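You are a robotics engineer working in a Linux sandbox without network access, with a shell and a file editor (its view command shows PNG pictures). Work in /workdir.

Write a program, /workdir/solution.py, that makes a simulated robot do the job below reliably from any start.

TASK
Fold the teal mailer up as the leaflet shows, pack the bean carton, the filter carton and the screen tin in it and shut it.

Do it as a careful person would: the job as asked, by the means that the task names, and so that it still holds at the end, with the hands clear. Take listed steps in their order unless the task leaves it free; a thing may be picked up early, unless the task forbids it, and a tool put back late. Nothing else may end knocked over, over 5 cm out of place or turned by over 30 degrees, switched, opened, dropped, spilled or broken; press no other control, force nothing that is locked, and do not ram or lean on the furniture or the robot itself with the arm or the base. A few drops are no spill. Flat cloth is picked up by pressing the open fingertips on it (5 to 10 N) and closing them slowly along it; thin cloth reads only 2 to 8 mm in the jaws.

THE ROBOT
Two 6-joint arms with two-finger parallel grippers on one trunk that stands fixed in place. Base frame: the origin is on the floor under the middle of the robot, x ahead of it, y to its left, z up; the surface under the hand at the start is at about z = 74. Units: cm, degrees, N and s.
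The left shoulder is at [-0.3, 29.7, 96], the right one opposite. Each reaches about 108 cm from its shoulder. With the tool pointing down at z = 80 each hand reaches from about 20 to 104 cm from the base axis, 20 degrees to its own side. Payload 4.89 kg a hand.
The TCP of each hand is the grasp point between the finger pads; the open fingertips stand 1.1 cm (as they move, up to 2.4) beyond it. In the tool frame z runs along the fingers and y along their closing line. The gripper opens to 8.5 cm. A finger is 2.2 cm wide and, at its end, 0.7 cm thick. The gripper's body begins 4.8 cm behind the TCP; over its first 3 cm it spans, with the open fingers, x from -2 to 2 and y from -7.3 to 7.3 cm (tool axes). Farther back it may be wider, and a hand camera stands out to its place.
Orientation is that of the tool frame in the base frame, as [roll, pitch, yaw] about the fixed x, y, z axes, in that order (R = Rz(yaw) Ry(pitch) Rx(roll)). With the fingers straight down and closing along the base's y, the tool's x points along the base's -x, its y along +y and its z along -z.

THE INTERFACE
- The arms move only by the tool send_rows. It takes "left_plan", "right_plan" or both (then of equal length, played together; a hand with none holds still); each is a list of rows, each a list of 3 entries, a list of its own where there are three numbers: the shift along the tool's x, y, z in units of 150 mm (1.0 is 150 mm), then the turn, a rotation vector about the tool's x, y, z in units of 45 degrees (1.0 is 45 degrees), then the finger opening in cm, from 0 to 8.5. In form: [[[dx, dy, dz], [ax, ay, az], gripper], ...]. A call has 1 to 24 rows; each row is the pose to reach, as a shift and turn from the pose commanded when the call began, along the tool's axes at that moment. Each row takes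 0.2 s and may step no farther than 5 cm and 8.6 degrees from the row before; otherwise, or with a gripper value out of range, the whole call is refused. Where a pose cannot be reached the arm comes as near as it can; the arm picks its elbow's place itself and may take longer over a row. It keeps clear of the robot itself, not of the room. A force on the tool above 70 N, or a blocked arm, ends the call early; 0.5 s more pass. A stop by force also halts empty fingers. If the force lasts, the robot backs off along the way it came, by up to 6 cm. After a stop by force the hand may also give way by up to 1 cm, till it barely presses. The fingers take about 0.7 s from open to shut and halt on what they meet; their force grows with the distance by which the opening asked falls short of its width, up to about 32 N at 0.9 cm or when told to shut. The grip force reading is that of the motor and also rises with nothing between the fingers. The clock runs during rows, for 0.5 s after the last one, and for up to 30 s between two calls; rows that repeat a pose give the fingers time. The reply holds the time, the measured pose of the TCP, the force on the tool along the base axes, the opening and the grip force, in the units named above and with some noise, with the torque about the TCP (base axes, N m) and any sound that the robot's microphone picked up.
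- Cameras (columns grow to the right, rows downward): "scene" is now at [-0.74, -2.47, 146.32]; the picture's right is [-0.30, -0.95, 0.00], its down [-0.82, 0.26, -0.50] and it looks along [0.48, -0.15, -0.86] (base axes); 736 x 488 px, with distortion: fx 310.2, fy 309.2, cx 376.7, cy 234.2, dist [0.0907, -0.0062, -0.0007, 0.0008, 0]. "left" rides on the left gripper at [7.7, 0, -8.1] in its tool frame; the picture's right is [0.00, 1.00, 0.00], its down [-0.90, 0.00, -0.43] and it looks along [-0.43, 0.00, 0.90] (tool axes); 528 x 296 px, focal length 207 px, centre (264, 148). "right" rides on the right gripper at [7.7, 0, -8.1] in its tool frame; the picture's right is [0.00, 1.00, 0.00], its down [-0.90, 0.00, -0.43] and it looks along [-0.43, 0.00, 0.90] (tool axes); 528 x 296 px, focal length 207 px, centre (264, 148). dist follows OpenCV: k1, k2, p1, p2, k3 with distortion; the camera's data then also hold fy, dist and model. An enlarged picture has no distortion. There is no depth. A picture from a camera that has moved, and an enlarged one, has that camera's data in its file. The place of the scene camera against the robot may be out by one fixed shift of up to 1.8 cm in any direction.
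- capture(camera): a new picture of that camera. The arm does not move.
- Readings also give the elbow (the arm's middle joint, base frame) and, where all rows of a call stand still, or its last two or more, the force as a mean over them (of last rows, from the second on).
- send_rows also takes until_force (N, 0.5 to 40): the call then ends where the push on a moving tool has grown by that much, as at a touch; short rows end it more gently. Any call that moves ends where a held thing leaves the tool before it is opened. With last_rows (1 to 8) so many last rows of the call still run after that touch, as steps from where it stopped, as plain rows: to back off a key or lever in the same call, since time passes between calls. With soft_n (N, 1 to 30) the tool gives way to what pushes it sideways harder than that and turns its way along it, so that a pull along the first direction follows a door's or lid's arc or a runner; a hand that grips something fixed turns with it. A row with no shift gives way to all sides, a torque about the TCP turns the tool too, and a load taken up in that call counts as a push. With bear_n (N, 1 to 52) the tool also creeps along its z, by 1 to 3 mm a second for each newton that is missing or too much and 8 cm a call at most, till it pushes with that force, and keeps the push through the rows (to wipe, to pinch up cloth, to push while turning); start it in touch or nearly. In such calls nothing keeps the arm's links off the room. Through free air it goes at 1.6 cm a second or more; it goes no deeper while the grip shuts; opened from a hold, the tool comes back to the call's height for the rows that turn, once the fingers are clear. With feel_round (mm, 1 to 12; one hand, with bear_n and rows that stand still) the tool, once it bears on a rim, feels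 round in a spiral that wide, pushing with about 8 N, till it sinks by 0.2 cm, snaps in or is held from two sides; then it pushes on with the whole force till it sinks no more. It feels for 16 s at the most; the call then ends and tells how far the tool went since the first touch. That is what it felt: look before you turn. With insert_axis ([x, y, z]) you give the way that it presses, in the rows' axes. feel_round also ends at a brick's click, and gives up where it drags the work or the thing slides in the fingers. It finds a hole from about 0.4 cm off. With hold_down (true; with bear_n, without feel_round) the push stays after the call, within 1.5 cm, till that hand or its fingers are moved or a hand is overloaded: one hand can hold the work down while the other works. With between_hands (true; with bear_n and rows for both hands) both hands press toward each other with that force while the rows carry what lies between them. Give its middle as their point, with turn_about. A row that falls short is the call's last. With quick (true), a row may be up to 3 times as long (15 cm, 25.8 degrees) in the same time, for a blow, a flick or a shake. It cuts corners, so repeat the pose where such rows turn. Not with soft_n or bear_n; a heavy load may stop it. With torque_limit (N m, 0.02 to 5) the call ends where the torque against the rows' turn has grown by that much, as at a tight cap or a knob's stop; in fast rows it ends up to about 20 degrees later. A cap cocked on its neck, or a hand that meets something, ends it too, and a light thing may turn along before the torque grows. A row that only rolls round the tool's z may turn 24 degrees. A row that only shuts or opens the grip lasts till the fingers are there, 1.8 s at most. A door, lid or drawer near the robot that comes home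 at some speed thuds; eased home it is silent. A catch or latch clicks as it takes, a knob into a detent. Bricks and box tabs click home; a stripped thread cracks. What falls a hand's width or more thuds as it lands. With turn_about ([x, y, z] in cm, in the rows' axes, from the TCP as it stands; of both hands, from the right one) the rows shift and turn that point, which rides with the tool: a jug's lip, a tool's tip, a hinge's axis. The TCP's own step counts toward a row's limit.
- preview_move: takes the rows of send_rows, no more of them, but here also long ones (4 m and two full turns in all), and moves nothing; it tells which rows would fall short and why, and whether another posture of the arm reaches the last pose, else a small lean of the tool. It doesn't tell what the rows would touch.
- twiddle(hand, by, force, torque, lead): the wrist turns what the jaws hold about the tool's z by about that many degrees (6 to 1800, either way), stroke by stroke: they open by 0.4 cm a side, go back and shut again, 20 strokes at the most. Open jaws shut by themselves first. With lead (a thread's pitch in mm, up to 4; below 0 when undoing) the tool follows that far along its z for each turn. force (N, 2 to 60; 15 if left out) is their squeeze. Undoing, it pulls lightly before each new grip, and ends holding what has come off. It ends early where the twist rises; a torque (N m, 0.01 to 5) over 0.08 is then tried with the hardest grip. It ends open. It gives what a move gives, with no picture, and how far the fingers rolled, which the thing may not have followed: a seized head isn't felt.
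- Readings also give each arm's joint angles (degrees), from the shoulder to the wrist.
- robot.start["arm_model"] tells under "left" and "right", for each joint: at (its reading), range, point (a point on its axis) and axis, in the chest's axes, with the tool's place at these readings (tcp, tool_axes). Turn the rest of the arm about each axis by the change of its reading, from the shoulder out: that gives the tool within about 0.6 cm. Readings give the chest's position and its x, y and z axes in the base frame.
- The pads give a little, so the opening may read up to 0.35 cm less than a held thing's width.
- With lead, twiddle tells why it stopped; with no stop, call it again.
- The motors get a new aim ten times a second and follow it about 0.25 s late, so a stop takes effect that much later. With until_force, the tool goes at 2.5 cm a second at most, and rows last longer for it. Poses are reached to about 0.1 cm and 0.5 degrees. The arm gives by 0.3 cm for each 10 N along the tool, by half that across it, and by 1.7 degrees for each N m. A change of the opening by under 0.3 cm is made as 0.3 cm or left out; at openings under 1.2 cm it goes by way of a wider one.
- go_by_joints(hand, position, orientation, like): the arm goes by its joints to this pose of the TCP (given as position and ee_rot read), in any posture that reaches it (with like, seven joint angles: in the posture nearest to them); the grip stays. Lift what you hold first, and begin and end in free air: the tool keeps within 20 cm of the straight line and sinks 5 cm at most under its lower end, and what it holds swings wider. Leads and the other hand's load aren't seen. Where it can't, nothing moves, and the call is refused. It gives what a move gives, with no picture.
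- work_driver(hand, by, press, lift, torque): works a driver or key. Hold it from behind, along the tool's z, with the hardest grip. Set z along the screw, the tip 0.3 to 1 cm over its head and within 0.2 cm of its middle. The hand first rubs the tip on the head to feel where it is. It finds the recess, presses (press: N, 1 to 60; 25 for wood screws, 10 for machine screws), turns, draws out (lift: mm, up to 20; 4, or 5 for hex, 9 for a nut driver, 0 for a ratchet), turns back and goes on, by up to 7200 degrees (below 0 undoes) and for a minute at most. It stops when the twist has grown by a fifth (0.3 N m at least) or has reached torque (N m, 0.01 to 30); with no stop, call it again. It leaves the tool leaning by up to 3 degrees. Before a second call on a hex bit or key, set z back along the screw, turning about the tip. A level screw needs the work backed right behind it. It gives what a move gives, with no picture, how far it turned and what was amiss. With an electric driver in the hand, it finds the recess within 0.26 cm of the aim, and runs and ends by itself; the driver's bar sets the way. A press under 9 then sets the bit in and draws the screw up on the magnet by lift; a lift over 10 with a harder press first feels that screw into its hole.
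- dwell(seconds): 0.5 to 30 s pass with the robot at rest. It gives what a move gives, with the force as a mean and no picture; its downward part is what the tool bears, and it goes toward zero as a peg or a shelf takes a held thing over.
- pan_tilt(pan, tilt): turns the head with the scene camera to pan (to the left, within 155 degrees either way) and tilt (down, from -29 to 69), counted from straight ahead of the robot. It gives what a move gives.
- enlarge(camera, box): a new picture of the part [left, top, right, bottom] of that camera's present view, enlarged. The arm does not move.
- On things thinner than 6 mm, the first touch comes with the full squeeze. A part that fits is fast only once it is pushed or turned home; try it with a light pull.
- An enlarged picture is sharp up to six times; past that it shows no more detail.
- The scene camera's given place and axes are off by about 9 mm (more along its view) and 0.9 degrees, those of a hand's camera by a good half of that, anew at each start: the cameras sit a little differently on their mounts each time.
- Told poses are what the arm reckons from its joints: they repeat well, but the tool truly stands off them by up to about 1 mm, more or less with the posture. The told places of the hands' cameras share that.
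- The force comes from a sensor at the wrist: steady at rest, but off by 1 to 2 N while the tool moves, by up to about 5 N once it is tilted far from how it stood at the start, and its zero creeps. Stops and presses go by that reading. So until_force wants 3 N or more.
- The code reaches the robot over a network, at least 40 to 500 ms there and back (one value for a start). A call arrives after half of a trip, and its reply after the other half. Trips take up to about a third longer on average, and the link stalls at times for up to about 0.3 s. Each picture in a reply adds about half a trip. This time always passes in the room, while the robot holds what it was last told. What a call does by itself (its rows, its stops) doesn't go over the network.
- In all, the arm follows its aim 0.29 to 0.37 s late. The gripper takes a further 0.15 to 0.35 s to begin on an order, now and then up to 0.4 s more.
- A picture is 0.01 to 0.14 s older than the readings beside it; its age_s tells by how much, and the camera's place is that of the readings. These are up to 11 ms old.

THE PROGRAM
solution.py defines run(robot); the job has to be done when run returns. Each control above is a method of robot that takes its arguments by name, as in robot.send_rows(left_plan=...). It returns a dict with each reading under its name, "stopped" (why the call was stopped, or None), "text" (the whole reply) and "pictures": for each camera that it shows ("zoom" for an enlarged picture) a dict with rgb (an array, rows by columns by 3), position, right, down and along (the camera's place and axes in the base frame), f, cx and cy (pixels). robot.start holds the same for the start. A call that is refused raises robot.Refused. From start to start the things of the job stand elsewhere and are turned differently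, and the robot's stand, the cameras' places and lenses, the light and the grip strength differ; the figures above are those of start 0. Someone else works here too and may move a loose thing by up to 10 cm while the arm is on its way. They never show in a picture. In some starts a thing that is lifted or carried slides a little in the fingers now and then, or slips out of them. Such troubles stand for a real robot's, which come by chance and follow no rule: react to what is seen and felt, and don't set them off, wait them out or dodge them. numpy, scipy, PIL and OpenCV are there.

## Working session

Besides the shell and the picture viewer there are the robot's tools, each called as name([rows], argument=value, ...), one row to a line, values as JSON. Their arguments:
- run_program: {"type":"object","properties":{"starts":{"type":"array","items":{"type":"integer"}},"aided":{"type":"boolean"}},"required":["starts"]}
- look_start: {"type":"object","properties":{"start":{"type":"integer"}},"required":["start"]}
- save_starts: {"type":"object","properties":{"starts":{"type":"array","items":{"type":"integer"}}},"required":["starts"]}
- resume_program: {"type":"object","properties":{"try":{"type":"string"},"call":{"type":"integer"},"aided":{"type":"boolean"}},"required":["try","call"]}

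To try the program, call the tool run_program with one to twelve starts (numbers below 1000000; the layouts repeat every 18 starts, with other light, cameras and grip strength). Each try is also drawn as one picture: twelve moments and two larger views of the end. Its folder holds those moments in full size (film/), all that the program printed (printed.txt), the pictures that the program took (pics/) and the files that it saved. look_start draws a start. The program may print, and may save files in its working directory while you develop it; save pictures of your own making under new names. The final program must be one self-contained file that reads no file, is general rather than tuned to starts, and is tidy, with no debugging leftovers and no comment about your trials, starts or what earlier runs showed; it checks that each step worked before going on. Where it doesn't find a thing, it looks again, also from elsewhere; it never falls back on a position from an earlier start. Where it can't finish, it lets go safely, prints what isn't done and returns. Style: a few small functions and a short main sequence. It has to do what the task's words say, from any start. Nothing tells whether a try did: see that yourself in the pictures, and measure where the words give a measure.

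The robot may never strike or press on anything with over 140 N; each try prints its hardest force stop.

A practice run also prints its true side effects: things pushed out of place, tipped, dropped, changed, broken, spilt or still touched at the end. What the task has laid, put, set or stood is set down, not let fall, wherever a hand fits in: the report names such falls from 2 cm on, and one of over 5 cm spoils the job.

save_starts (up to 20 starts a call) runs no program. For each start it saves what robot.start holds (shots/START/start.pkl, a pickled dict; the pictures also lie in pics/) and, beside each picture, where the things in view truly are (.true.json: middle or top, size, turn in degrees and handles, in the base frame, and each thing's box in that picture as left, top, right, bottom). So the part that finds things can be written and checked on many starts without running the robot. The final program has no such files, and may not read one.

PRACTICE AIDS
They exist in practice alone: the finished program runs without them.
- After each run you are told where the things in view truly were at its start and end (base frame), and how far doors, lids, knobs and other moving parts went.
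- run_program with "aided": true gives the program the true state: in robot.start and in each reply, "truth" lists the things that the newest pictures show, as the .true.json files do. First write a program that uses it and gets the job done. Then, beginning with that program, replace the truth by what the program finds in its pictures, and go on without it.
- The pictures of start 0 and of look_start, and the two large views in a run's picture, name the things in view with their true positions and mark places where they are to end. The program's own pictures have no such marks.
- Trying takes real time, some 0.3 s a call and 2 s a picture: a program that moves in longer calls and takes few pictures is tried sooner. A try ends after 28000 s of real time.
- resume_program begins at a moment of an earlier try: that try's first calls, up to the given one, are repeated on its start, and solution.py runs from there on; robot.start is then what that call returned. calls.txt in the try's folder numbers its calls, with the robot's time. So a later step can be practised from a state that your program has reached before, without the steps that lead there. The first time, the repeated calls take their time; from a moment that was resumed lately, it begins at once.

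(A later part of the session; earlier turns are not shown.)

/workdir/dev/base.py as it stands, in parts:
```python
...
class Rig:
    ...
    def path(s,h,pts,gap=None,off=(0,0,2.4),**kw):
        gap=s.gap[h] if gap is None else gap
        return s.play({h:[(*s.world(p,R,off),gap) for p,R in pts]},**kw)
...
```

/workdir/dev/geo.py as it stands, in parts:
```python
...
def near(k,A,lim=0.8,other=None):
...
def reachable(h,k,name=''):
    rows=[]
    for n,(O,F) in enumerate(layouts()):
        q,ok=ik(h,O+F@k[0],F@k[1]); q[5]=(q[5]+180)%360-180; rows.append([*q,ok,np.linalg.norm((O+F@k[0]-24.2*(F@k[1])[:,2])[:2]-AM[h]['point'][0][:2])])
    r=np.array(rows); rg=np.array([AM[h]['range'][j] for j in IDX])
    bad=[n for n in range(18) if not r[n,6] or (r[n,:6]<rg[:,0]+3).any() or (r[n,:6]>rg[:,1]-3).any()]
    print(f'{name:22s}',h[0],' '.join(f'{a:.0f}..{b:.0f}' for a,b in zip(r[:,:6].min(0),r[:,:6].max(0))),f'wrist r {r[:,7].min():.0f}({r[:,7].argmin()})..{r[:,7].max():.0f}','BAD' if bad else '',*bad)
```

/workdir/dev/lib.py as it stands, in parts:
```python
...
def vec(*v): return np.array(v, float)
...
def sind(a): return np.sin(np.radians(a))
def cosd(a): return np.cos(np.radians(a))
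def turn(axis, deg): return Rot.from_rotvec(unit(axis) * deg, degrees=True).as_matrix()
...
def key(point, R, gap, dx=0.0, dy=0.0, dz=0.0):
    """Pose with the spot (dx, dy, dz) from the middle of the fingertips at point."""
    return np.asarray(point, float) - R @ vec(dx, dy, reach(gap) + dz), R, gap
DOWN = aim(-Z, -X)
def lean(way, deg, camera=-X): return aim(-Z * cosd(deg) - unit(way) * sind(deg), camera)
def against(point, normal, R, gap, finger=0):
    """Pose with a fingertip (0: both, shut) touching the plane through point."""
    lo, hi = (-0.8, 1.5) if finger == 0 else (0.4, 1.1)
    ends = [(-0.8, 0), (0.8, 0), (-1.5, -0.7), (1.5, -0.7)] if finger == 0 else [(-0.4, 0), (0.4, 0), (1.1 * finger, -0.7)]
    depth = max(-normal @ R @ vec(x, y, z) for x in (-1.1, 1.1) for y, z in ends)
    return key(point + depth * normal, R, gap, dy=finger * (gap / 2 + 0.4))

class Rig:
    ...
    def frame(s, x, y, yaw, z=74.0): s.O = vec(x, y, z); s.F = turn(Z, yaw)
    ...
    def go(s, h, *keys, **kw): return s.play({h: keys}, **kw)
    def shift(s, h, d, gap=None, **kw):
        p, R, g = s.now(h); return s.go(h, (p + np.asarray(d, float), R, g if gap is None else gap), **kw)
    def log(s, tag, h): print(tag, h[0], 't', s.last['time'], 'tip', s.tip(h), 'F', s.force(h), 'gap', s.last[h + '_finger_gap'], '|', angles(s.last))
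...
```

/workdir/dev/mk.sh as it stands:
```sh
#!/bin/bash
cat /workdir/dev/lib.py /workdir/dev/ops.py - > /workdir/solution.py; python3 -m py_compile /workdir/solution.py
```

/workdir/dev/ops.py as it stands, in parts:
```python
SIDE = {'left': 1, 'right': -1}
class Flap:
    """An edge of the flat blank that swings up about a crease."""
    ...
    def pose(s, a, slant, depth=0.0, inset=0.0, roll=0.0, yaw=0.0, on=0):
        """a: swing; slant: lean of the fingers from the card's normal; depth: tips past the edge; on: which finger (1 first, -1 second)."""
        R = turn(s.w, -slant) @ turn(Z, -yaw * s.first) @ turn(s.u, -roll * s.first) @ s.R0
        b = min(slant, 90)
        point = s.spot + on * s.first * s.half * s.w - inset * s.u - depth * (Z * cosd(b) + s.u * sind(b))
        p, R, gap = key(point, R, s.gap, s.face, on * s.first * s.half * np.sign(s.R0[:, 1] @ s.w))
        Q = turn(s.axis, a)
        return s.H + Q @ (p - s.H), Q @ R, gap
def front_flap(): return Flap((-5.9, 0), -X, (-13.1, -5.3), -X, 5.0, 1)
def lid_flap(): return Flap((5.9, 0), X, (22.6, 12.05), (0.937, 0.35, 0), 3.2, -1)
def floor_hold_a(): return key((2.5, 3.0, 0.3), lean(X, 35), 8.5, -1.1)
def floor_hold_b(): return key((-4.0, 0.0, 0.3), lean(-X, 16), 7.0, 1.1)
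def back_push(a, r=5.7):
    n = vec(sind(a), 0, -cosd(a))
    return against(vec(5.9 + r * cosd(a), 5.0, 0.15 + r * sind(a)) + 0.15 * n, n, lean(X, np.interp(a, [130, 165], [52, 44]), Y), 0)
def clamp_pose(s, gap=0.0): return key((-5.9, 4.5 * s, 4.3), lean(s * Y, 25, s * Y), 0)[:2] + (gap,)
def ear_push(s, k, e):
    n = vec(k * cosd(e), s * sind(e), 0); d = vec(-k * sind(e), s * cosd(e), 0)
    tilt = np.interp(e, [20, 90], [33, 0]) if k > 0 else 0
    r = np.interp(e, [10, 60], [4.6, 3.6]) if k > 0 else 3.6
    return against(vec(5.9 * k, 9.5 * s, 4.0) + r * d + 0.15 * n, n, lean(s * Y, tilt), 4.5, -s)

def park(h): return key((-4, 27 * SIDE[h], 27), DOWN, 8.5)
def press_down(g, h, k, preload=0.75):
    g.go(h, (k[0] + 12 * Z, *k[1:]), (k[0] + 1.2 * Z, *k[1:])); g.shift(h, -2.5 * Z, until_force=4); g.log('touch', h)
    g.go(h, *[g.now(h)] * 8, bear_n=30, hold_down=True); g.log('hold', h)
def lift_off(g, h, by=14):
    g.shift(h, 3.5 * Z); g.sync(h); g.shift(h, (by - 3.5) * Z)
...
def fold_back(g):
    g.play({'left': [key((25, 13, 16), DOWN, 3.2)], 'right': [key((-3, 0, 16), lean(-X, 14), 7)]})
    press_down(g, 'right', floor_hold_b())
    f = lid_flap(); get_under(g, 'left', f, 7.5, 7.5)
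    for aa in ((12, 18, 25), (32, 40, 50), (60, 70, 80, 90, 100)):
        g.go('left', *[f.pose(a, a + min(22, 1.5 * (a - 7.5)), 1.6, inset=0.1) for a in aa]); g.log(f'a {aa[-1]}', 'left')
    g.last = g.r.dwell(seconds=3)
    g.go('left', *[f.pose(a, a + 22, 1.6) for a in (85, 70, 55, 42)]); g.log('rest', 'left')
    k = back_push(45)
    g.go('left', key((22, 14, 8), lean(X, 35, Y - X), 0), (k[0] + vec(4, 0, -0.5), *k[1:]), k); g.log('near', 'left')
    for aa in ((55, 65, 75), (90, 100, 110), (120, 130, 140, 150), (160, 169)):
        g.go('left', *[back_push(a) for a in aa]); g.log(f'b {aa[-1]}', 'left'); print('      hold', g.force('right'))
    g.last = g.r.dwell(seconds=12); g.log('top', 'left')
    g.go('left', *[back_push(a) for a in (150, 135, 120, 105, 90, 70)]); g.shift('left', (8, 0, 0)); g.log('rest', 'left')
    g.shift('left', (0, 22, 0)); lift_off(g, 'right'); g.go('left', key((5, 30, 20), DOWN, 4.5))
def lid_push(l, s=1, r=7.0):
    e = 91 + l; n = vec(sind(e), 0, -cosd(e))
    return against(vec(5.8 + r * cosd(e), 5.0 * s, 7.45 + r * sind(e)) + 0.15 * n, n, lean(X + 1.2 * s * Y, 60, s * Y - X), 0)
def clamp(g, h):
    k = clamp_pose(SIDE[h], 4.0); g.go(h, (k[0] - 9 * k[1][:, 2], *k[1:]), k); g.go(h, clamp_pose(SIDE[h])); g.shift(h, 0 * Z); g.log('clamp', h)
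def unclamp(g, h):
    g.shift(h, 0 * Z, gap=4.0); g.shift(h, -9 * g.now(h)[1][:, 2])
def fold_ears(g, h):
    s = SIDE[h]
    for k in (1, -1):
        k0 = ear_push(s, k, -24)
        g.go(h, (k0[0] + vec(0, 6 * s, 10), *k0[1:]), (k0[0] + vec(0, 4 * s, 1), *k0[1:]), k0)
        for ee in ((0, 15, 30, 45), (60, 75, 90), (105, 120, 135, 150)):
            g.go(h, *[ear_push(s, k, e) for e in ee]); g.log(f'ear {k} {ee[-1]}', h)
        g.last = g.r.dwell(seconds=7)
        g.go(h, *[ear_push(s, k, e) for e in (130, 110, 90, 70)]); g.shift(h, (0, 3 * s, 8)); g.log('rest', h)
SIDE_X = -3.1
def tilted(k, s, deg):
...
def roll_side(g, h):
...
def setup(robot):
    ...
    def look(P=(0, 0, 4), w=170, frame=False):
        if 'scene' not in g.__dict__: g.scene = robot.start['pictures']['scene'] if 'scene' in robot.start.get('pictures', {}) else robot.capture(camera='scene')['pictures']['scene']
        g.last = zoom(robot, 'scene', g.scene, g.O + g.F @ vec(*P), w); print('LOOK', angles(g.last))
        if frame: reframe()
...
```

resume_program(try="017_start14", call=14, aided=true)

```text
start 14: the program ran to its end; ended at 216 s after 75 calls; force stops 0; side effects: gift box front is still touched; picture: runs/023_start14/film.png
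truly, at the start (base frame, cm): teal mailer middle [45.3, 11.8, 74.1], turned -85.0 degrees; bean carton middle [70.0, -27.3, 74.9], turned 141.0 degrees; teal mailer inside top [45.7, 11.9, 74.3], turned -85.0 degrees; filter carton middle [58.4, -16.4, 74.8], turned 18.0 degrees; screen tin middle [48.2, -20.7, 74.8], turned 115.0 degrees; brew glass middle [65.1, -38.5, 79.0], turned -90.0 degrees; teal mailer left lid wing middle [63.1, 24.9, 74.1], turned to 0.0 degrees (shut 90.0, open 0.0); coffee flask middle [55.1, -38.6, 77.9], turned -90.0 degrees; water tank middle [65.1, -47.7, 79.6], turned -90.0 degrees; teal mailer left back ear middle [53.5, 24.8, 74.1], turned to 0.0 degrees (shut 90.0, open 0.0); teal mailer lid middle [64.1, 13.6, 74.1], turned to -0.0 degrees (shut 90.0, open 0.0); glass rack middle [65.1, -43.1, 75.7], turned -90.0 degrees; teal mailer tuck flap middle [73.1, 14.4, 74.1], turned to -0.0 degrees (shut 90.0, open 0.0); teal mailer back wall middle [54.8, 12.7, 74.1], turned to -0.0 degrees (shut 90.0, open 0.0); drip sieve middle [55.1, -48.1, 74.7], turned -90.0 degrees; flask funnel middle [45.1, -38.6, 74.8], turned -90.0 degrees
truly, at the end (base frame, cm): teal mailer middle [45.3, 11.8, 74.2], turned -84.0 degrees; bean carton middle [70.0, -27.3, 74.9], turned 141.0 degrees; teal mailer inside top [45.7, 11.9, 74.3], turned -84.0 degrees; filter carton middle [58.4, -16.4, 74.8], turned 18.0 degrees; screen tin middle [48.2, -20.7, 74.8], turned 115.0 degrees; teal mailer left front ear middle [41.0, 21.2, 77.7], turned to 84.0 degrees (shut 90.0, open 0.0); teal mailer front wall middle [39.4, 11.2, 77.8], turned to 89.7 degrees (shut 90.0, open 0.0); teal mailer left outer wall middle [43.9, 25.2, 74.2], turned to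 0.0 degrees (shut 90.0, open 0.0); teal mailer back wall middle [51.7, 12.5, 77.8], turned to 81.6 degrees (shut 90.0, open 0.0); teal mailer left wall top middle [43.4, 29.2, 74.2], turned to -0.0 degrees (shut 90.0, open 0.0); teal mailer left back ear middle [52.1, 24.2, 77.4], turned to -38.1 degrees (shut 90.0, open 0.0); teal mailer right front ear middle [43.1, 1.8, 77.7], turned to 84.2 degrees (shut 90.0, open 0.0); teal mailer left inner wall middle [43.0, 33.1, 74.2], turned to -0.0 degrees (shut 90.0, open 0.0); teal mailer lid middle [56.5, 13.0, 85.2], turned to -39.8 degrees (shut 90.0, open 0.0); teal mailer left lid wing middle [55.3, 24.4, 85.2], turned to 1.2 degrees (shut 90.0, open 0.0); teal mailer right outer wall middle [46.7, -1.6, 74.2], turned to 0.0 degrees (shut 90.0, open 0.0)
truly, parts that move: teal mailer left lid wing turns from 90 (shut) to 0 (open) degrees: 0 at the start, 0 to 6 on the way, 1.2 at the end; teal mailer left back ear turns from 90 (shut) to 0 (open) degrees: 0 at the start, -71.8 to 0 on the way, -38.1 at the end; teal mailer lid turns from 90 (shut) to 0 (open) degrees: -0 at the start, -72.9 to 19.5 on the way, -39.8 at the end; teal mailer tuck flap turns from 90 (shut) to 0 (open) degrees: -0 at the start, -0.3 to -0 on the way, -0.3 at the end; teal mailer back wall turns from 90 (shut) to 0 (open) degrees: -0 at the start, -0.1 to 159.3 on the way, 81.6 at the end; teal mailer front wall turns from 90 (shut) to 0 (open) degrees: 86.8 at the start, 81.4 to 90 on the way, 89.7 at the end; teal mailer right front ear turns from 90 (shut) to 0 (open) degrees: -12.5 at the start, -12.5 to 143 on the way, 84.2 at the end; teal mailer left front ear turns from 90 (shut) to 0 (open) degrees: -12.5 at the start, -12.5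 to 143 on the way, 84 at the end
tip [ 2.33 13.43  4.  ] F [-0.28  0.23 -0.6 ] gap 4.48 | bw=82 fw=90 lbe=-40 lfe=-12 llw=1 rfe=-12 @[45.2, 11.7, 74.2] -84.0 0
ear 1 150 l t 135.2 tip [2.69 9.86 3.95] F [-0.36  0.44 -0.1 ] gap 4.48 | bw=82 fw=90 lbe=-40 lfe=-12 llw=1 l=-40 rfe=-12 @[45.3, 11.7, 74.2] -84.0 0
rest l t 145.9 tip [ 2.97 17.72 11.6 ] F [ 0.39 -0.14 -0.2 ] gap 4.48 | bw=82 fw=90 lbe=-40 lfe=-12 llw=1 rfe=-12 @[45.3, 11.7, 74.2] -84.0 0
ear -1 45 l t 150.0 tip [-4.57 15.9   4.04] F [-2.32 -0.06  0.2 ] gap 4.48 | bw=82 fw=90 lbe=-39 lfe=31 rbe=-39 rfe=-12 @[45.4, 11.6, 74.2] -85.0 0
ear -1 90 l t 151.3 tip [-2.3  13.35  4.01] F [-0.83  1.7   0.  ] gap 4.45 | bw=82 fw=90 lbe=-39 lfe=86 llw=1 rfe=-12 @[45.3, 11.6, 74.2] -85.0 0
ear -1 150 l t 152.8 tip [-2.67  9.83  4.02] F [0.58 0.74 0.  ] gap 4.45 | bw=82 fw=90 lbe=-39 lfe=143 llw=1 rfe=-12 @[45.3, 11.7, 74.2] -84.0 0
rest l t 163.3 tip [-3.07 17.87 12.05] F [-0.22 -0.18 -0.4 ] gap 4.48 | bw=82 fw=90 lfe=84 llw=1 rbe=-39 rfe=-12 @[45.3, 11.7, 74.2] -84.0 0
LOOK bw=82 fw=90 lfe=84 l=-40 rbe=-39 rfe=-12 @[45.3, 11.7, 74.2] -84.0 0
LOOK lfe=84 llw=1 rbe=-39 rfe=-12 @[45.3, 11.7, 74.1] -84.0 0
clamp l t 178.3 tip [-5.93  4.39  4.28] F [ 0.5  -0.05 -0.7 ] gap 0.29 | bw=82 fw=90 lbe=-39 lfe=84 llw=1 l=-40 rfe=-12 @[45.3, 11.8, 74.2] -84.0 0
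ear 1 45 r t 182.6 tip [  4.1  -15.81   2.96] F [ 1.   -0.01 -0.9 ] gap 4.51 | bw=82 fw=90 lfe=84 rbe=-40 rfe=-12 @[45.3, 11.8, 74.2] -84.0 0
ear 1 90 r t 183.9 tip [  2.22 -13.41   4.  ] F [ 0.09 -0.11 -0.2 ] gap 4.51 | bw=82 fw=90 lfe=84 rbe=-39 rfe=-12 @[45.3, 11.8, 74.2] -84.0 0
ear 1 150 r t 185.4 tip [ 2.58 -9.82  4.  ] F [ 0.19 -0.12  0.1 ] gap 4.51 | bw=82 fw=90 lfe=84 l=-40 rbe=-39 rfe=-12 @[45.3, 11.8, 74.2] -84.0 0
rest r t 196.1 tip [  2.92 -17.68  11.5 ] F [-0.01 -0.1  -0.5 ] gap 4.51 | bw=82 fw=90 lfe=84 rbe=-39 rfe=-12 @[45.3, 11.8, 74.2] -84.0 0
ear -1 45 r t 200.2 tip [ -4.61 -15.92   3.95] F [-2.23 -0.17  0.5 ] gap 4.51 | bw=82 fw=90 lbe=-38 lfe=84 rbe=-38 rfe=30 @[45.4, 12.0, 74.2] -83.0 0
ear -1 90 r t 201.5 tip [ -2.37 -13.43   3.99] F [-0.64 -1.34 -0.6 ] gap 4.51 | bw=82 fw=90 lfe=84 rbe=-38 rfe=84 @[45.3, 11.9, 74.2] -83.0 0
ear -1 150 r t 203.1 tip [-2.67 -9.82  4.02] F [ 0.91 -0.9   0.5 ] gap 4.51 | bw=82 fw=90 lfe=84 rbe=-38 rfe=143 @[45.3, 11.8, 74.2] -84.0 0
rest r t 213.6 tip [ -3.11 -17.83  11.99] F [ 0.21  0.08 -0.4 ] gap 4.51 | bw=82 fw=90 lbe=-38 lfe=84 rfe=84 @[45.3, 11.8, 74.2] -84.0 0
LOOK bw=82 fw=90 lbe=-38 lfe=84 llw=1 l=-40 rfe=84 @[45.3, 11.8, 74.2] -84.0 0
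```

```bash
cd /workdir; sed -n 12,34p runs/023_start14/printed.txt | cut -c1-200; tail -1 runs/023_start14/calls.txt
```

```text
rest l t 66.4 tip [18.9  11.72  9.31] F [ 0.41  0.06 -1.  ] gap 3.17 | bw=43 fw=81 lfe=-12 llw=1 l=6 rfe=-12 @[45.2, 11.8, 74.1] -84.0 0
near l t 70.5 tip [11.01  4.99  3.08] F [-0.23 -0.28 -1.6 ] gap 0.0 | bw=55 fw=81 lfe=-12 llw=1 l=7 rfe=-12 @[45.3, 11.8, 74.1] -84.0 0
b 75 l t 71.9 tip [8.31 4.99 5.45] F [ 1.2  -1.02 -1.6 ] gap 0.0 | bw=73 fw=81 lfe=-12 llw=1 l=6 rfe=-12 @[45.3, 11.8, 74.1] -84.0 0
      hold [-6.26 -2.29 28.1 ]
b 110 l t 73.2 tip [4.38 5.05 5.71] F [ 2.68 -0.37 -1.  ] gap 0.0 | bw=109 fw=81 lfe=-12 llw=1 l=6 rfe=-12 @[45.3, 11.8, 74.1] -84.0 0
      hold [-6.67 -2.35 28.1 ]
b 150 l t 74.8 tip [1.7  5.07 3.96] F [13.08  0.2  12.8 ] gap 0.0 | bw=140 fw=81 lbe=-9 lfe=-12 llw=1 l=-44 rbe=-9 rfe=-12 @[45.3, 11.8, 74.1] -84.0 0
      hold [-7.66 -2.25 27.7 ]
b 169 l t 75.9 tip [1.06 5.06 3.06] F [13.01  1.51 29.2 ] gap 0.0 | bw=151 fw=81 lbe=-37 lfe=-12 llw=1 l=-61 rbe=-37 rfe=-12 @[45.3, 11.8, 74.1] -84.0 0
      hold [-6.4  -2.68 26.8 ]
top l t 88.5 tip [0.71 5.03 2.34] F [ 6.45  0.16 12.8 ] gap 0.0 | bw=159 fw=81 lbe=-72 lfe=-12 llw=1 l=-73 rbe=-72 rfe=-12 @[45.3, 11.8, 74.1] -84.0 0
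rest l t 91.8 tip [16.85  5.02  5.11] F [-0.11 -0.09 -0.7 ] gap 0.0 | bw=88 fw=81 lbe=-40 lfe=-12 llw=1 l=-40 rbe=-40 rfe=-12 @[45.3, 11.8, 74.1] -84.0 0
   stopped: 94.9 stopped in row 1 (right hand): the held thing left the tool; the commanded pose is now the measured one
   resync left 100.7 0.31
LOOK bw=88 fw=81 lbe=-40 lfe=-12 llw=1 l=-40 rbe=-40 rfe=-12 @[45.3, 11.8, 74.1] -84.0 0
later l t 121.7 tip [ 5.21 30.14 19.97] F [-0.38  0.24 -0.6 ] gap 4.48 | bw=88 fw=81 lbe=-40 lfe=-12 llw=1 l=-40 rbe=-40 rfe=-12 @[45.3, 11.8, 74.1] -84.0 0
clamp r t 128.1 tip [-5.97 -4.45  4.27] F [ 0.57 -0.36 -0.7 ] gap 0.29 | bw=86 fw=90 lfe=-12 l=-40 rbe=-40 rfe=-12 @[45.2, 11.7, 74.2] -84.0 0
ear 1 45 l t 132.4 tip [ 4.15 15.75  3.05] F [ 0.43  0.26 -0.7 ] gap 4.48 | bw=82 fw=90 lbe=-40 lfe=-12 llw=1 rfe=-12 @[45.2, 11.7, 74.2] -84.0 0
ear 1 90 l t 133.7 tip [ 2.33 13.43  4.  ] F [-0.28  0.23 -0.6 ] gap 4.48 | bw=82 fw=90 lbe=-40 lfe=-12 llw=1 rfe=-12 @[45.2, 11.7, 74.2] -84.0 0
ear 1 150 l t 135.2 tip [2.69 9.86 3.95] F [-0.36  0.44 -0.1 ] gap 4.48 | bw=82 fw=90 lbe=-40 lfe=-12 llw=1 l=-40 rfe=-12 @[45.3, 11.7, 74.2] -84.0 0
rest l t 145.9 tip [ 2.97 17.72 11.6 ] F [ 0.39 -0.14 -0.2 ] gap 4.48 | bw=82 fw=90 lbe=-40 lfe=-12 llw=1 rfe=-12 @[45.3, 11.7, 74.2] -84.0 0
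ear -1 45 l t 150.0 tip [-4.57 15.9   4.04] F [-2.32 -0.06  0.2 ] gap 4.48 | bw=82 fw=90 lbe=-39 lfe=31 rbe=-39 rfe=-12 @[45.4, 11.6, 74.2] -85.0 0
ear -1 90 l t 151.3 tip [-2.3  13.35  4.01] F [-0.83  1.7   0.  ] gap 4.45 | bw=82 fw=90 lbe=-39 lfe=86 llw=1 rfe=-12 @[45.3, 11.6, 74.2] -85.0 0
89 215.4 s enlarge
```

```bash
cd /workdir; python3 - <<'E'
s=open('dev/ops.py').read()
s=s.replace("key((-4.0, 0.0, 0.3), lean(-X, 16), 7.0, 1.1)","key((-3.3, 0.0, 0.3), lean(-X, 14), 7.0, 1.1)")
s=s.replace("(120, 130, 140, 150), (160, 169)):","(120, 130, 140, 152)):").replace("for a in (150, 135, 120, 105, 90, 70)]); g.shift('left', (8","for a in (135, 120, 105, 90, 70)]); g.shift('left', (8")
s=s.replace("def lid_flap(): return Flap((5.9, 0), X, (22.6, 12.05), (0.937, 0.35, 0), 3.2, -1)","def lid_flap(s=1): return Flap((5.9, 0), X, (22.6, 12.05 * s), (0.937, 0.35 * s, 0), 3.2, -s)")
a=s.index("def lid_push"); b=s.index("def clamp(g, h)")
s=s[:a]+'''def swung(k, point, axis, deg):
    Q = turn(axis, deg); point = vec(*point)
    return point + Q @ (k[0] - point), Q @ k[1], k[2]
def on_lid(k, wall, lid): return swung(swung(k, (13.2, 0, 0.15), -Y, lid), (5.9, 0, 0.15), -Y, wall)
def lid_push(s, wall, lid): return on_lid(lid_flap(s).pose(0, wall + lid + 25, 2.0), wall, lid)
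def raise_lid(g, h, to=15):
    s = SIDE[h]; k = lid_push(s, 66, -38)
    g.go(h, (k[0] + vec(0, 6 * s, 12), *k[1:]), (k[0] + vec(0, 6 * s, 0), *k[1:]), k); g.log('behind', h)
    g.go(h, *[lid_push(s, *a) for a in ((76, -28), (84, -20), (92, -10), (92, 0), (92, to))]); g.last = g.r.dwell(seconds=8); g.log('pushed', h)
    g.go(h, *[lid_push(s, *a) for a in ((92, 0), (92, -10), (88, -20))], step=1.5); g.log('rest', h); g.shift(h, (0, 8 * s, 2))
'''+s[b:]
open('dev/ops.py','w').write(s)
E
cat > /tmp/t3.py <<'E'
import sys; sys.path.insert(0,'/workdir/dev')
from geo import *
exec(open('/workdir/dev/ops.py').read())
print(near(lid_push(-1,66,-38),dict(bw=71,l=-29),lim=3))
for w,l in ((76,-28),(92,-10),(92,15)):
    print(w,l,near(lid_push(-1,w,l),dict(fw=87,bw=w,l=l),other=clamp_pose(1))); reachable('right',lid_push(-1,w,l))
E
python3 /tmp/t3.py
dev/mk.sh <<'EOF'
def run(robot):
    g = setup(robot)
    raise_lid(g, 'right'); g.look()
    roll_side(g, 'right'); g.go('right', park('right')); g.look((0, -8, 4), 120)
EOF
```

```text
l/spr+:1.8 l/heel+:2.3 l/fol+:2.6 tf/cpl+:0.8 tf/drv+:1.0 tf/heel+:1.8 rlw/spr-:1.7 rlw/spr+:1.9 rlw/heel-:2.2
76 -28 l/fol+:0.3 l/pad+:0.7 tf/heel+:0.4 tf/cpl+:0.5 rlw/fol+:-0.0 rlw/pad-:-0.0 rlw/pad+:-0.0 other/fol+:21.3
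                       r 5..31 12..82 -6..120 54..137 60..74 -1..67 wrist r 49(0)..93 BAD 3 5 11
92 -10 l/fol+:0.2 l/pad+:0.3 rlw/pad+:0.0 rlw/pad-:0.0 rlw/fol+:0.2 other/fol+:16.7
                       r 9..36 5..64 27..125 62..137 58..74 -13..61 wrist r 46(0)..88 
92 15 l/pad+:0.3 l/fol+:0.5 rlw/pad-:0.0 rlw/pad+:0.0 rlw/fol-:0.5 other/fol+:14.4
                       r 11..39 5..60 34..125 68..132 60..78 -20..55 wrist r 45(0)..86 
```

resume_program(try="021_start14", call=91, aided=true)

```text
start 14: the program ran to its end; ended at 233 s after 21 calls; force stops 0; side effects: gift box front is still touched; picture: runs/024_start14/film.png
truly, at the start (base frame, cm): teal mailer middle [45.3, 11.8, 74.1], turned -85.0 degrees; bean carton middle [70.0, -27.3, 74.9], turned 141.0 degrees; teal mailer inside top [45.7, 11.9, 74.3], turned -85.0 degrees; filter carton middle [58.4, -16.4, 74.8], turned 18.0 degrees; screen tin middle [48.2, -20.7, 74.8], turned 115.0 degrees; brew glass middle [65.1, -38.5, 79.0], turned -90.0 degrees; teal mailer left lid wing middle [63.1, 24.9, 74.1], turned to 0.0 degrees (shut 90.0, open 0.0); coffee flask middle [55.1, -38.6, 77.9], turned -90.0 degrees; water tank middle [65.1, -47.7, 79.6], turned -90.0 degrees; teal mailer left back ear middle [53.5, 24.8, 74.1], turned to 0.0 degrees (shut 90.0, open 0.0); teal mailer lid middle [64.1, 13.6, 74.1], turned to -0.0 degrees (shut 90.0, open 0.0); glass rack middle [65.1, -43.1, 75.7], turned -90.0 degrees; teal mailer tuck flap middle [73.1, 14.4, 74.1], turned to -0.0 degrees (shut 90.0, open 0.0); teal mailer back wall middle [54.8, 12.7, 74.1], turned to -0.0 degrees (shut 90.0, open 0.0); drip sieve middle [55.1, -48.1, 74.7], turned -90.0 degrees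; flask funnel middle [45.1, -38.6, 74.8], turned -90.0 degrees
truly, at the end (base frame, cm): teal mailer middle [45.1, 11.8, 74.2], turned -84.0 degrees; bean carton middle [70.0, -27.3, 74.9], turned 141.0 degrees; teal mailer inside top [45.5, 11.8, 74.3], turned -84.0 degrees; filter carton middle [58.4, -16.4, 74.8], turned 18.0 degrees; screen tin middle [50.6, -12.3, 74.8], turned 115.0 degrees; teal mailer left front ear middle [40.9, 21.1, 77.7], turned to 85.0 degrees (shut 90.0, open 0.0); teal mailer front wall middle [39.2, 11.2, 77.8], turned to 89.9 degrees (shut 90.0, open 0.0); teal mailer left back ear middle [48.2, 22.3, 78.2], turned to 76.5 degrees (shut 90.0, open 0.0); teal mailer left outer wall middle [43.7, 25.2, 74.2], turned to 0.5 degrees (shut 90.0, open 0.0); teal mailer back wall middle [51.8, 12.5, 77.7], turned to 76.9 degrees (shut 90.0, open 0.0); teal mailer left wall top middle [43.3, 29.2, 74.2], turned to 0.2 degrees (shut 90.0, open 0.0); teal mailer right front ear middle [42.9, 1.9, 77.7], turned to 86.6 degrees (shut 90.0, open 0.0); teal mailer lid middle [54.1, 12.7, 86.8], turned to -1.6 degrees (shut 90.0, open 0.0); teal mailer left lid wing middle [52.9, 24.1, 86.8], turned to 1.0 degrees (shut 90.0, open 0.0); teal mailer left inner wall middle [42.9, 33.1, 74.3], turned to 0.1 degrees (shut 90.0, open 0.0); teal mailer right inner wall middle [46.3, 0.1, 82.5], turned to 65.0 degrees (shut 90.0, open 0.0)
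truly, parts that move: teal mailer left lid wing turns from 90 (shut) to 0 (open) degrees: 0 at the start, 0 to 1.1 on the way, 1 at the end; teal mailer left back ear turns from 90 (shut) to 0 (open) degrees: 0 at the start, 0 to 76.6 on the way, 76.5 at the end; teal mailer lid turns from 90 (shut) to 0 (open) degrees: -0 at the start, -29.3 to 10.1 on the way, -1.6 at the end; teal mailer tuck flap turns from 90 (shut) to 0 (open) degrees: -0 at the start, -0 to -0 on the way, -0 at the end; teal mailer back wall turns from 90 (shut) to 0 (open) degrees: -0 at the start, -0 to 92.4 on the way, 76.9 at the end; teal mailer left front ear turns from 90 (shut) to 0 (open) degrees: 85.1 at the start, 85 to 85.1 on the way, 85 at the end; teal mailer front wall turns from 90 (shut) to 0 (open) degrees: 90 at the start, 89.7 to 92.3 on the way, 89.9 at the end; teal mailer left outer wall turns from 90 (shut) to 0 (open) degrees: 0.1 at the start, 0 to 8.6 on the way, 0.5 at the end
-1.8 ] gap 3.23 | bw=92 fw=92 lbe=77 lfe=85 llw=1 l=10 rbe=77 @[45.0, 11.7, 74.4] -85.0 2
rest r t 209.2 tip [ 10.1  -11.37  13.84] F [ 1.41  0.05 -2.1 ] gap 3.23 | bw=82 fw=90 lbe=77 lfe=85 rbe=77 rfe=83 @[45.0, 11.8, 74.2] -84.0 0
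LOOK bw=80 fw=90 lbe=77 lfe=85 llw=1 rfe=83 @[45.0, 11.7, 74.2] -84.0 0
under r t 213.8 tip [ -3.21 -25.17   2.33] F [ 0.63 -0.67 -0.5 ] gap 0.0 | bw=79 fw=90 lbe=77 lfe=85 low=9 rfe=83 @[45.1, 11.9, 75.7] -84.0 9
clamp l t 213.8 tip [-5.76  5.3   5.09] F [ 0.55 -0.46 -0.9 ] gap 0.29 | bw=79 fw=90 lbe=77 lfe=85 low=9 rfe=83 @[45.1, 11.9, 75.7] -84.0 9
down r t 215.6 tip [ -3.16 -24.45   2.41] F [ 0.45 -3.37 -0.3 ] gap 0.0 | bw=78 fw=90 lbe=77 lfe=85 low=1 l=-1 rfe=83 riw=8 row=10 rwt=9 @[45.1, 11.8, 74.2] -84.0 0
clamp l t 215.6 tip [-5.78  4.62  4.32] F [ 0.51  2.96 -0.8 ] gap 0.29 | bw=78 fw=90 lbe=77 lfe=85 low=1 l=-1 rfe=83 riw=8 row=10 rwt=9 @[45.1, 11.8, 74.2] -84.0 0
65 r t 217.3 tip [ -3.12 -16.57  10.79] F [ 0.4  -0.95 -1.2 ] gap 0.0 | bw=77 fw=90 lbe=77 lfe=85 rbe=79 rfe=87 riw=8 row=56 rwt=9 @[45.1, 11.8, 74.2] -84.0 0
90 r t 218.4 tip [ -3.13 -11.16  12.42] F [-0.09 -0.9  -1.  ] gap 0.0 | bw=75 fw=90 lbe=77 lfe=85 rbe=87 rfe=89 riw=6 row=82 rwt=7 @[45.1, 11.8, 74.2] -84.0 0
over (45, 0, 4.5, 16) r t 219.8 tip [-3.2  -9.05 10.64] F [ 0.8  -0.99  2.  ] gap 4.51 | bw=75 fw=90 lbe=77 lfe=85 rbe=92 rfe=90 riw=14 row=90 rwt=28 @[45.1, 11.8, 74.2] -84.0 0
over (90, 0, 5.8, 10) r t 221.1 tip [-3.14 -7.99  7.12] F [ 0.1  -0.01  2.9 ] gap 5.84 | bw=75 fw=90 lbe=77 lfe=85 rbe=97 rfe=90 riw=31 row=90 rwt=62 @[45.1, 11.8, 74.2] -84.0 0
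over (90, 45, 4.4, 0) r t 223.1 tip [-3.18 -8.29  4.63] F [-0.08  1.11  2.9 ] gap 4.48 | bw=75 fw=90 lbe=77 lfe=85 rbe=89 rfe=90 riw=87 row=88 rwt=50 @[45.1, 11.8, 74.1] -84.0 0
near r t 224.5 tip [-3.15 -8.68  3.84] F [-3.26 12.01 15.5 ] gap 2.69 | bw=76 fw=90 lbe=77 lfe=85 rbe=89 rfe=90 riw=110 row=89 rwt=45 @[45.1, 11.7, 74.2] -84.0 0
pinch r t 226.6 tip [-3.14 -9.04  3.59] F [-1.54 12.13 18.2 ] gap 2.08 | bw=76 fw=90 lbe=77 lfe=85 rbe=90 rfe=90 riw=116 row=90 rwt=47 @[45.2, 11.6, 74.1] -84.0 0
open r t 229.3 tip [-3.18 -8.68  3.88] F [-0.7   3.89  4.7 ] gap 3.07 | bw=77 fw=90 lbe=77 lfe=85 rbe=89 rfe=90 riw=109 row=89 rwt=43 @[45.1, 11.7, 74.1] -84.0 0
rest r t 230.6 tip [-3.14 -9.52 12.89] F [ 0.5  -0.05  0.1 ] gap 3.01 | bw=77 fw=90 lbe=76 lfe=85 rbe=77 rfe=87 riw=65 row=50 rwt=30 @[45.1, 11.8, 74.2] -84.0 0
LOOK bw=77 fw=90 lbe=76 lfe=85 llw=1 l=-2 rfe=87 riw=65 @[45.1, 11.8, 74.2] -84.0 0
```

```bash
cd /workdir; python3 - <<'E'
s=open('dev/ops.py').read()
s=s.replace("def floor_hold_b(): return key((-3.3, 0.0, 0.3), lean(-X, 14), 7.0, 1.1)","def floor_hold_b(): return key((-2.0, 0.0, 0.3), lean(-X, 14), 7.0, 1.1)\ndef strip_hold(): return key((0, -19.5, 0.3), lean(-Y, 18, -Y), 8.0, 1.1)")
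s=s.replace("vec(5.9 + r * cosd(a), 5.0, 0.15 + r * sind(a)) + 0.15 * n, n, lean(X, np.interp(a, [130, 165], [52, 44]), Y), 0)","vec(5.9 + r * cosd(a), 1.0, 0.15 + r * sind(a)) + 0.15 * n, n, lean(X, np.interp(a, [90, 160], [52, 15]), Y), 0)")
a=s.index("def ear_push"); b=s.index("def park")
s=s[:a]+'''def ear_push(s, k, e):
    n = vec(k * cosd(e), s * sind(e), 0); d = vec(-k * sind(e), s * cosd(e), 0)
    if k < 0: return against(vec(-5.9, 9.5 * s, 4.0) + 3.6 * d + 0.15 * n, n, DOWN, 4.5, -s)
    ahead = np.interp(e, [20, 120], [0, 30]); way = s * Y * cosd(ahead) - X * sind(ahead)
    return against(vec(5.9, 9.5 * s, 3.3) + np.interp(e, [20, 70], [4.5, 3.9]) * d + 0.15 * n, n, lean(way, np.interp(e, [20, 120], [55, 42]), s * np.cross(Z, way)), 0)

'''+s[b:]
a=s.index("    k = back_push(45)"); b=s.index("def swung")
s=s[:a]+'''    lift_off(g, 'right', 16); press_down(g, 'right', strip_hold())
    k = back_push(45)
    g.go('left', key((22, 14, 8), lean(X, 35, Y - X), 0), (k[0] + vec(4, 0, -0.5), *k[1:]), k); g.log('near', 'left')
    for aa in ((55, 65, 75, 90, 100, 110), (120, 130, 140, 150), (156, 162)):
        g.go('left', *[back_push(a) for a in aa]); g.log(f'b {aa[-1]}', 'left')
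    g.last = g.r.dwell(seconds=12); g.log('top', 'left')
    g.go('left', *[back_push(a) for a in (150, 135, 120, 105, 90, 75)], step=1.0); g.shift('left', (5, 0, 0)); g.log('rest', 'left')
    g.shift('left', (0, 24, 3)); lift_off(g, 'right'); g.go('left', key((5, 30, 20), DOWN, 4.5))
'''+s[b:]
a=s.index("def fold_ears"); b=s.index("SIDE_X")
s=s[:a]+'''def fold_ears(g, h):
    s = SIDE[h]
    for k in (1, -1):
        k0 = ear_push(s, k, -58 if k > 0 else -28)
        g.go(h, (k0[0] + vec(0, 7 * s, 10), *k0[1:]), (k0[0] + vec(0, 5 * s, 1), *k0[1:]), k0); g.log('behind', h)
        for ee in ((-40, -20, 0, 15, 30, 45)[k < 0:], (60, 75, 90, 105, 120, 135, 155)):
            g.go(h, *[ear_push(s, k, e) for e in ee]); g.log(f'ear {k} {ee[-1]}', h)
        g.last = g.r.dwell(seconds=7)
        g.go(h, *[ear_push(s, k, e) for e in (130, 110, 90, 70)]); g.shift(h, (0, 5 * s, 7)); g.log('rest', h)
'''+s[b:]
open('dev/ops.py','w').write(s)
E
cat > /tmp/t3.py <<'E'
import sys; sys.path.insert(0,'/workdir/dev')
from geo import *
exec(open('/workdir/dev/ops.py').read())
c=strip_hold(); reachable('right',c)
for a,l in ((90,6),(120,6),(140,6),(156,-15)):
    A=dict(fw=87,bw=a,l=l,lfe=-12,rfe=-12); print(a,near(back_push(a),A,other=c),'|',near(c,A,lim=2)); reachable('left',back_push(a))
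c=clamp_pose(-1)
for e in (-58,-30,0,30,60,90,120,155):
    A=dict(fw=90,bw=91,l=4,lbe=max(e,-30),lfe=-12); print(e,near(ear_push(1,1,e),A,other=c,lim=1.2))
for e in (-58,0,90,155):
    reachable('left',ear_push(1,1,e)); reachable('right',ear_push(-1,1,e))
E
python3 /tmp/t3.py
```

```text
                       r -1..53 20..44 92..157 130..188 72..86 -109..-11 wrist r 30(0)..68 
90 bw/pad-:-0.0 bw/fol-:0.1 bw/pad+:0.5 l/fol-:0.1 l/pad-:0.7 other/small:16.3 | row/pad+:0.7 row/pad-:0.7 row/fol+:1.4 rwt/pad+:0.5 rwt/pad-:0.5 rwt/fol+:1.2 riw/pad+:0.0 riw/pad-:0.0 riw/fol+:0.7 table/pad+:0.3
                       l -3..29 31..61 48..105 59..86 62..100 -98..-66 wrist r 57(2)..82 
120 bw/pad-:-0.0 bw/pad+:0.3 bw/fol-:0.4 l/fol-:0.4 l/pad-:0.7 other/small:13.3 | rlw/small:0.7 row/pad+:0.7 row/pad-:0.7 row/fol+:1.4 rwt/pad+:0.5 rwt/pad-:0.5 rwt/fol+:1.2 riw/pad+:0.0 riw/pad-:0.0 riw/fol+:0.7 table/pad+:0.3
                       l -2..31 20..46 73..119 85..104 67..99 -102..-55 wrist r 50(2)..74 
140 bw/pad-:0.0 bw/pad+:0.2 bw/fol-:0.5 l/fol-:0.5 l/pad-:0.7 other/small:11.9 | row/pad+:0.7 row/pad-:0.7 row/fol+:1.4 rwt/pad+:0.5 rwt/pad-:0.5 rwt/fol+:1.2 riw/pad+:0.0 riw/pad-:0.0 riw/fol+:0.7 table/pad+:0.3
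                       l -1..32 14..39 86..129 102..119 73..97 -105..-49 wrist r 45(4)..69 
156 bw/pad-:0.0 bw/pad+:0.1 bw/fol-:0.6 l/fol-:0.6 l/pad-:0.7 other/small:11.3 | row/pad+:0.7 row/pad-:0.7 row/fol+:1.4 rwt/pad+:0.5 rwt/pad-:0.5 rwt/fol+:1.2 riw/pad+:0.0 riw/pad-:0.0 riw/fol+:0.7 table/pad+:0.3
                       l -0..32 10..36 95..137 115..131 78..95 -108..-44 wrist r 40(4)..66 
-58 lbe/spr+:0.2 lbe/spr-:0.4 lbe/heel+:0.8 other/pad-:19.7
-30 lbe/fol+:-0.0 lbe/pad+:-0.0 lbe/pad-:0.0 other/pad-:20.7
0 lbe/pad+:0.0 lbe/pad-:0.1 lbe/fol-:0.1 other/pad-:20.4
30 lbe/pad-:0.1 lbe/fol-:0.1 lbe/pad+:0.3 other/pad-:19.3
60 lbe/pad-:0.0 lbe/fol-:0.1 lbe/pad+:0.4 other/pad-:17.1
90 lbe/pad-:0.0 lbe/fol-:0.0 lbe/pad+:0.5 other/fol-:14.7
120 lbe/fol-:-0.0 lbe/pad-:0.0 lbe/pad+:0.6 llw/small:1.0 other/cam:12.2
155 lbe/fol-:-0.1 lbe/pad-:-0.0 lbe/pad+:0.5 llw/small:-0.1 other/cam:10.6
                       l -43..-1 18..41 109..150 98..197 35..59 -65..26 wrist r 32(2)..57 
                       r -3..38 37..59 66..151 103..228 35..68 -33..73 wrist r 31(0)..79 
                       l -53..-6 13..39 112..154 96..198 35..63 -69..19 wrist r 29(2)..55 
                       r -9..40 33..55 73..160 102..234 35..70 -39..75 wrist r 26(0)..76 
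                       l -62..14 -18..40 138..177 119..225 44..64 -55..62 wrist r 17(2)..41 BAD 2 7 9
                       r -6..59 28..49 99..157 149..247 44..101 -2..100 wrist r 26(0)..63 
                       l -42..24 10..98 135..180 133..287 48..77 -40..76 wrist r 18(2)..42 BAD 2 7 9
                       r 2..61 30..50 94..148 163..229 50..107 20..110 wrist r 32(0)..65 
```

```bash
cd /workdir; sed -i 's/key((0, -19.5, 0.3), lean(-Y, 18, -Y), 8.0, 1.1)/key((0, -21.0, 0.3), lean(-Y, 20, -Y), 8.0, 1.1)/; s/ahead = np.interp(e, \[20, 120\], \[0, 30\])/ahead = np.interp(e, [20, 140], [0, 38])/' dev/ops.py; dev/mk.sh <<'EOF'
def run(robot):
    g = setup(robot); g.frame(45.1, 11.8, 5.7)
    g.gap['left'] = 3.2
    fold_back(g); g.look(frame=True)
    clamp(g, 'right'); fold_ears(g, 'left'); g.go('left', park('left')); unclamp(g, 'right'); g.go('right', park('right')); g.look(frame=True)
    clamp(g, 'left'); fold_ears(g, 'right'); g.look()
    roll_side(g, 'right'); g.go('right', park('right')); g.look((0, -8, 4), 120)
EOF
```

```text
(no output)
```

resume_program(try="017_start14", call=14, aided=true)

```text
start 14: the program ran to its end; ended at 229 s after 87 calls; force stops 0; side effects: gift box front is still touched; picture: runs/025_start14/film.png
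truly, at the start (base frame, cm): teal mailer middle [45.3, 11.8, 74.1], turned -85.0 degrees; bean carton middle [70.0, -27.3, 74.9], turned 141.0 degrees; teal mailer inside top [45.7, 11.9, 74.3], turned -85.0 degrees; filter carton middle [58.4, -16.4, 74.8], turned 18.0 degrees; screen tin middle [48.2, -20.7, 74.8], turned 115.0 degrees; brew glass middle [65.1, -38.5, 79.0], turned -90.0 degrees; teal mailer left lid wing middle [63.1, 24.9, 74.1], turned to 0.0 degrees (shut 90.0, open 0.0); coffee flask middle [55.1, -38.6, 77.9], turned -90.0 degrees; water tank middle [65.1, -47.7, 79.6], turned -90.0 degrees; teal mailer left back ear middle [53.5, 24.8, 74.1], turned to 0.0 degrees (shut 90.0, open 0.0); teal mailer lid middle [64.1, 13.6, 74.1], turned to -0.0 degrees (shut 90.0, open 0.0); glass rack middle [65.1, -43.1, 75.7], turned -90.0 degrees; teal mailer tuck flap middle [73.1, 14.4, 74.1], turned to -0.0 degrees (shut 90.0, open 0.0); teal mailer back wall middle [54.8, 12.7, 74.1], turned to -0.0 degrees (shut 90.0, open 0.0); drip sieve middle [55.1, -48.1, 74.7], turned -90.0 degrees; flask funnel middle [45.1, -38.6, 74.8], turned -90.0 degrees
truly, at the end (base frame, cm): teal mailer middle [46.1, 10.0, 74.1], turned -114.0 degrees; bean carton middle [70.0, -27.3, 74.9], turned 141.0 degrees; teal mailer inside top [46.5, 9.9, 74.3], turned -114.0 degrees; filter carton middle [58.4, -16.4, 74.8], turned 18.0 degrees; screen tin middle [48.2, -20.7, 74.8], turned 115.0 degrees; teal mailer front wall middle [40.7, 12.4, 77.8], turned to 90.0 degrees (shut 90.0, open 0.0); teal mailer left front ear middle [45.2, 23.7, 77.7], turned to -10.3 degrees (shut 90.0, open 0.0); teal mailer left outer wall middle [51.6, 22.4, 74.2], turned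 to 0.4 degrees (shut 90.0, open 0.0); teal mailer back wall middle [51.9, 7.5, 77.8], turned to 82.7 degrees (shut 90.0, open 0.0); teal mailer right front ear middle [39.1, 2.2, 77.7], turned to 79.0 degrees (shut 90.0, open 0.0); teal mailer left back ear middle [57.9, 17.8, 77.5], turned to -28.3 degrees (shut 90.0, open 0.0); teal mailer left wall top middle [53.2, 26.0, 74.2], turned to 0.1 degrees (shut 90.0, open 0.0); teal mailer lid middle [54.8, 6.2, 86.5], turned to -21.0 degrees (shut 90.0, open 0.0); teal mailer left lid wing middle [59.5, 16.6, 86.4], turned to -1.1 degrees (shut 90.0, open 0.0); teal mailer left inner wall middle [54.8, 29.6, 74.2], turned to 0.0 degrees (shut 90.0, open 0.0); teal mailer right outer wall middle [40.6, -2.3, 74.2], turned to 0.0 degrees (shut 90.0, open 0.0)
truly, parts that move: teal mailer left lid wing turns from 90 (shut) to 0 (open) degrees: 0 at the start, -1.4 to 6.5 on the way, -1.1 at the end; teal mailer left back ear turns from 90 (shut) to 0 (open) degrees: 0 at the start, -55.1 to 0 on the way, -28.3 at the end; teal mailer lid turns from 90 (shut) to 0 (open) degrees: -0 at the start, -49.5 to 22.9 on the way, -21 at the end; teal mailer tuck flap turns from 90 (shut) to 0 (open) degrees: -0 at the start, -0 to -0 on the way, -0 at the end; teal mailer back wall turns from 90 (shut) to 0 (open) degrees: -0 at the start, -0 to 155.2 on the way, 82.7 at the end; teal mailer front wall turns from 90 (shut) to 0 (open) degrees: 86.8 at the start, 59.8 to 102.2 on the way, 90 at the end; teal mailer right front ear turns from 90 (shut) to 0 (open) degrees: -12.5 at the start, -12.5 to 135.7 on the way, 79 at the end; teal mailer left front ear turns from 90 (shut) to 0 (open) degrees: -12.5 at the start, -12.6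 to -8.9 on the way, -10.3 at the end
fe=79 riw=1 rlw=14 row=-1 rwt=1 @[46.2, 10.2, 74.2] -114.0 0
   TEXT 209.1 ["right hand out of reach, approached as far as the arm can: row 7 (row 7: the arm would meet the robot's body; short by 0.5 cm and 0.0 degrees)"]
   resync right 209.1 4.25
under r t 209.1 tip [ -3.12 -27.42   5.94] F [-0.39  0.38  0.  ] gap 0.0 | bw=84 fw=91 lbe=-28 lfe=-10 low=6 l=-21 rfe=79 riw=1 row=-1 rwt=1 @[46.3, 10.4, 75.3] -114.0 6
clamp l t 209.1 tip [-5.82  5.1   5.  ] F [ 0.78 -1.51  2.7 ] gap 0.29 | bw=84 fw=91 lbe=-28 lfe=-10 low=6 l=-21 rfe=79 riw=1 row=-1 rwt=1 @[46.3, 10.4, 75.3] -114.0 6
down r t 211.1 tip [ -3.12 -24.28   2.33] F [ 0.02 -0.54  0.1 ] gap 0.0 | bw=84 fw=90 lbe=-28 lfe=-10 l=-21 rfe=79 riw=1 rwt=1 @[46.2, 10.2, 74.1] -114.0 0
clamp l t 211.1 tip [-5.85  4.44  4.24] F [0.22 1.96 3.  ] gap 0.29 | bw=84 fw=90 lbe=-28 lfe=-10 l=-21 rfe=79 riw=1 rwt=1 @[46.2, 10.2, 74.1] -114.0 0
65 r t 212.8 tip [ -3.1  -16.49  10.74] F [-0.18 -0.08 -0.1 ] gap 0.0 | bw=84 fw=90 lbe=-28 lfe=-10 rbe=3 rfe=79 riw=1 rlw=14 rwt=1 @[46.2, 10.2, 74.1] -114.0 0
90 r t 213.9 tip [ -3.1  -11.04  12.42] F [-0.15 -0.4   0.  ] gap 0.0 | bw=84 fw=90 lbe=-28 lfe=-10 rbe=3 rfe=79 rlw=14 rwt=1 @[46.2, 10.2, 74.1] -114.0 0
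over (45, 0, 4.5, 16) r t 215.3 tip [-3.07 -8.94 10.6 ] F [-0.2  -0.53  0.  ] gap 4.48 | bw=84 fw=90 lbe=-28 lfe=-10 rbe=3 rfe=79 rlw=14 rwt=1 @[46.2, 10.1, 74.1] -114.0 0
over (90, 0, 5.8, 10) r t 216.6 tip [-3.15 -7.88  7.08] F [-0.19 -0.3   0.7 ] gap 5.79 | bw=84 fw=90 lbe=-28 lfe=-10 rbe=3 rfe=79 riw=1 rlw=14 rwt=1 @[46.2, 10.1, 74.1] -114.0 0
over (90, 45, 4.4, 0) r t 218.6 tip [-3.11 -8.23  4.58] F [0.  0.  0.3] gap 4.4 | bw=84 fw=90 lbe=-28 lfe=-10 rbe=3 rfe=79 riw=1 rlw=14 rwt=1 @[46.2, 10.1, 74.1] -114.0 0
near r t 219.9 tip [-3.11 -9.11  3.12] F [0.11 0.49 0.  ] gap 1.84 | bw=84 fw=90 lbe=-28 lfe=-10 rbe=3 rfe=79 riw=1 rlw=14 rwt=1 @[46.2, 10.1, 74.1] -114.0 0
pinch r t 222.4 tip [-3.03 -8.87  2.91] F [ 0.67 18.91  0.6 ] gap 0.35 | bw=83 fw=90 lbe=-28 lfe=-10 rbe=3 rfe=87 riw=1 rlw=14 rwt=1 @[46.0, 9.6, 74.2] -114.0 0
   resync right 225.1 0.93
open r t 225.1 tip [-3.05 -8.53  2.95] F [0.09 0.04 0.4 ] gap 3.01 | bw=83 fw=90 lbe=-28 lfe=-10 rbe=3 rfe=79 riw=1 rlw=14 rwt=1 @[46.1, 10.0, 74.1] -114.0 0
   resync right 226.4 0.83
rest r t 226.4 tip [-3.1  -9.37 12.84] F [ 0.19  0.3  -0.1 ] gap 3.01 | bw=83 fw=90 lbe=-28 lfe=-10 l=-21 rbe=3 rfe=79 rlw=14 @[46.1, 10.0, 74.1] -114.0 0
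LOOK bw=83 fw=90 lbe=-28 lfe=-10 llw=-1 l=-21 rfe=79 @[46.1, 10.0, 74.1] -114.0 0
```

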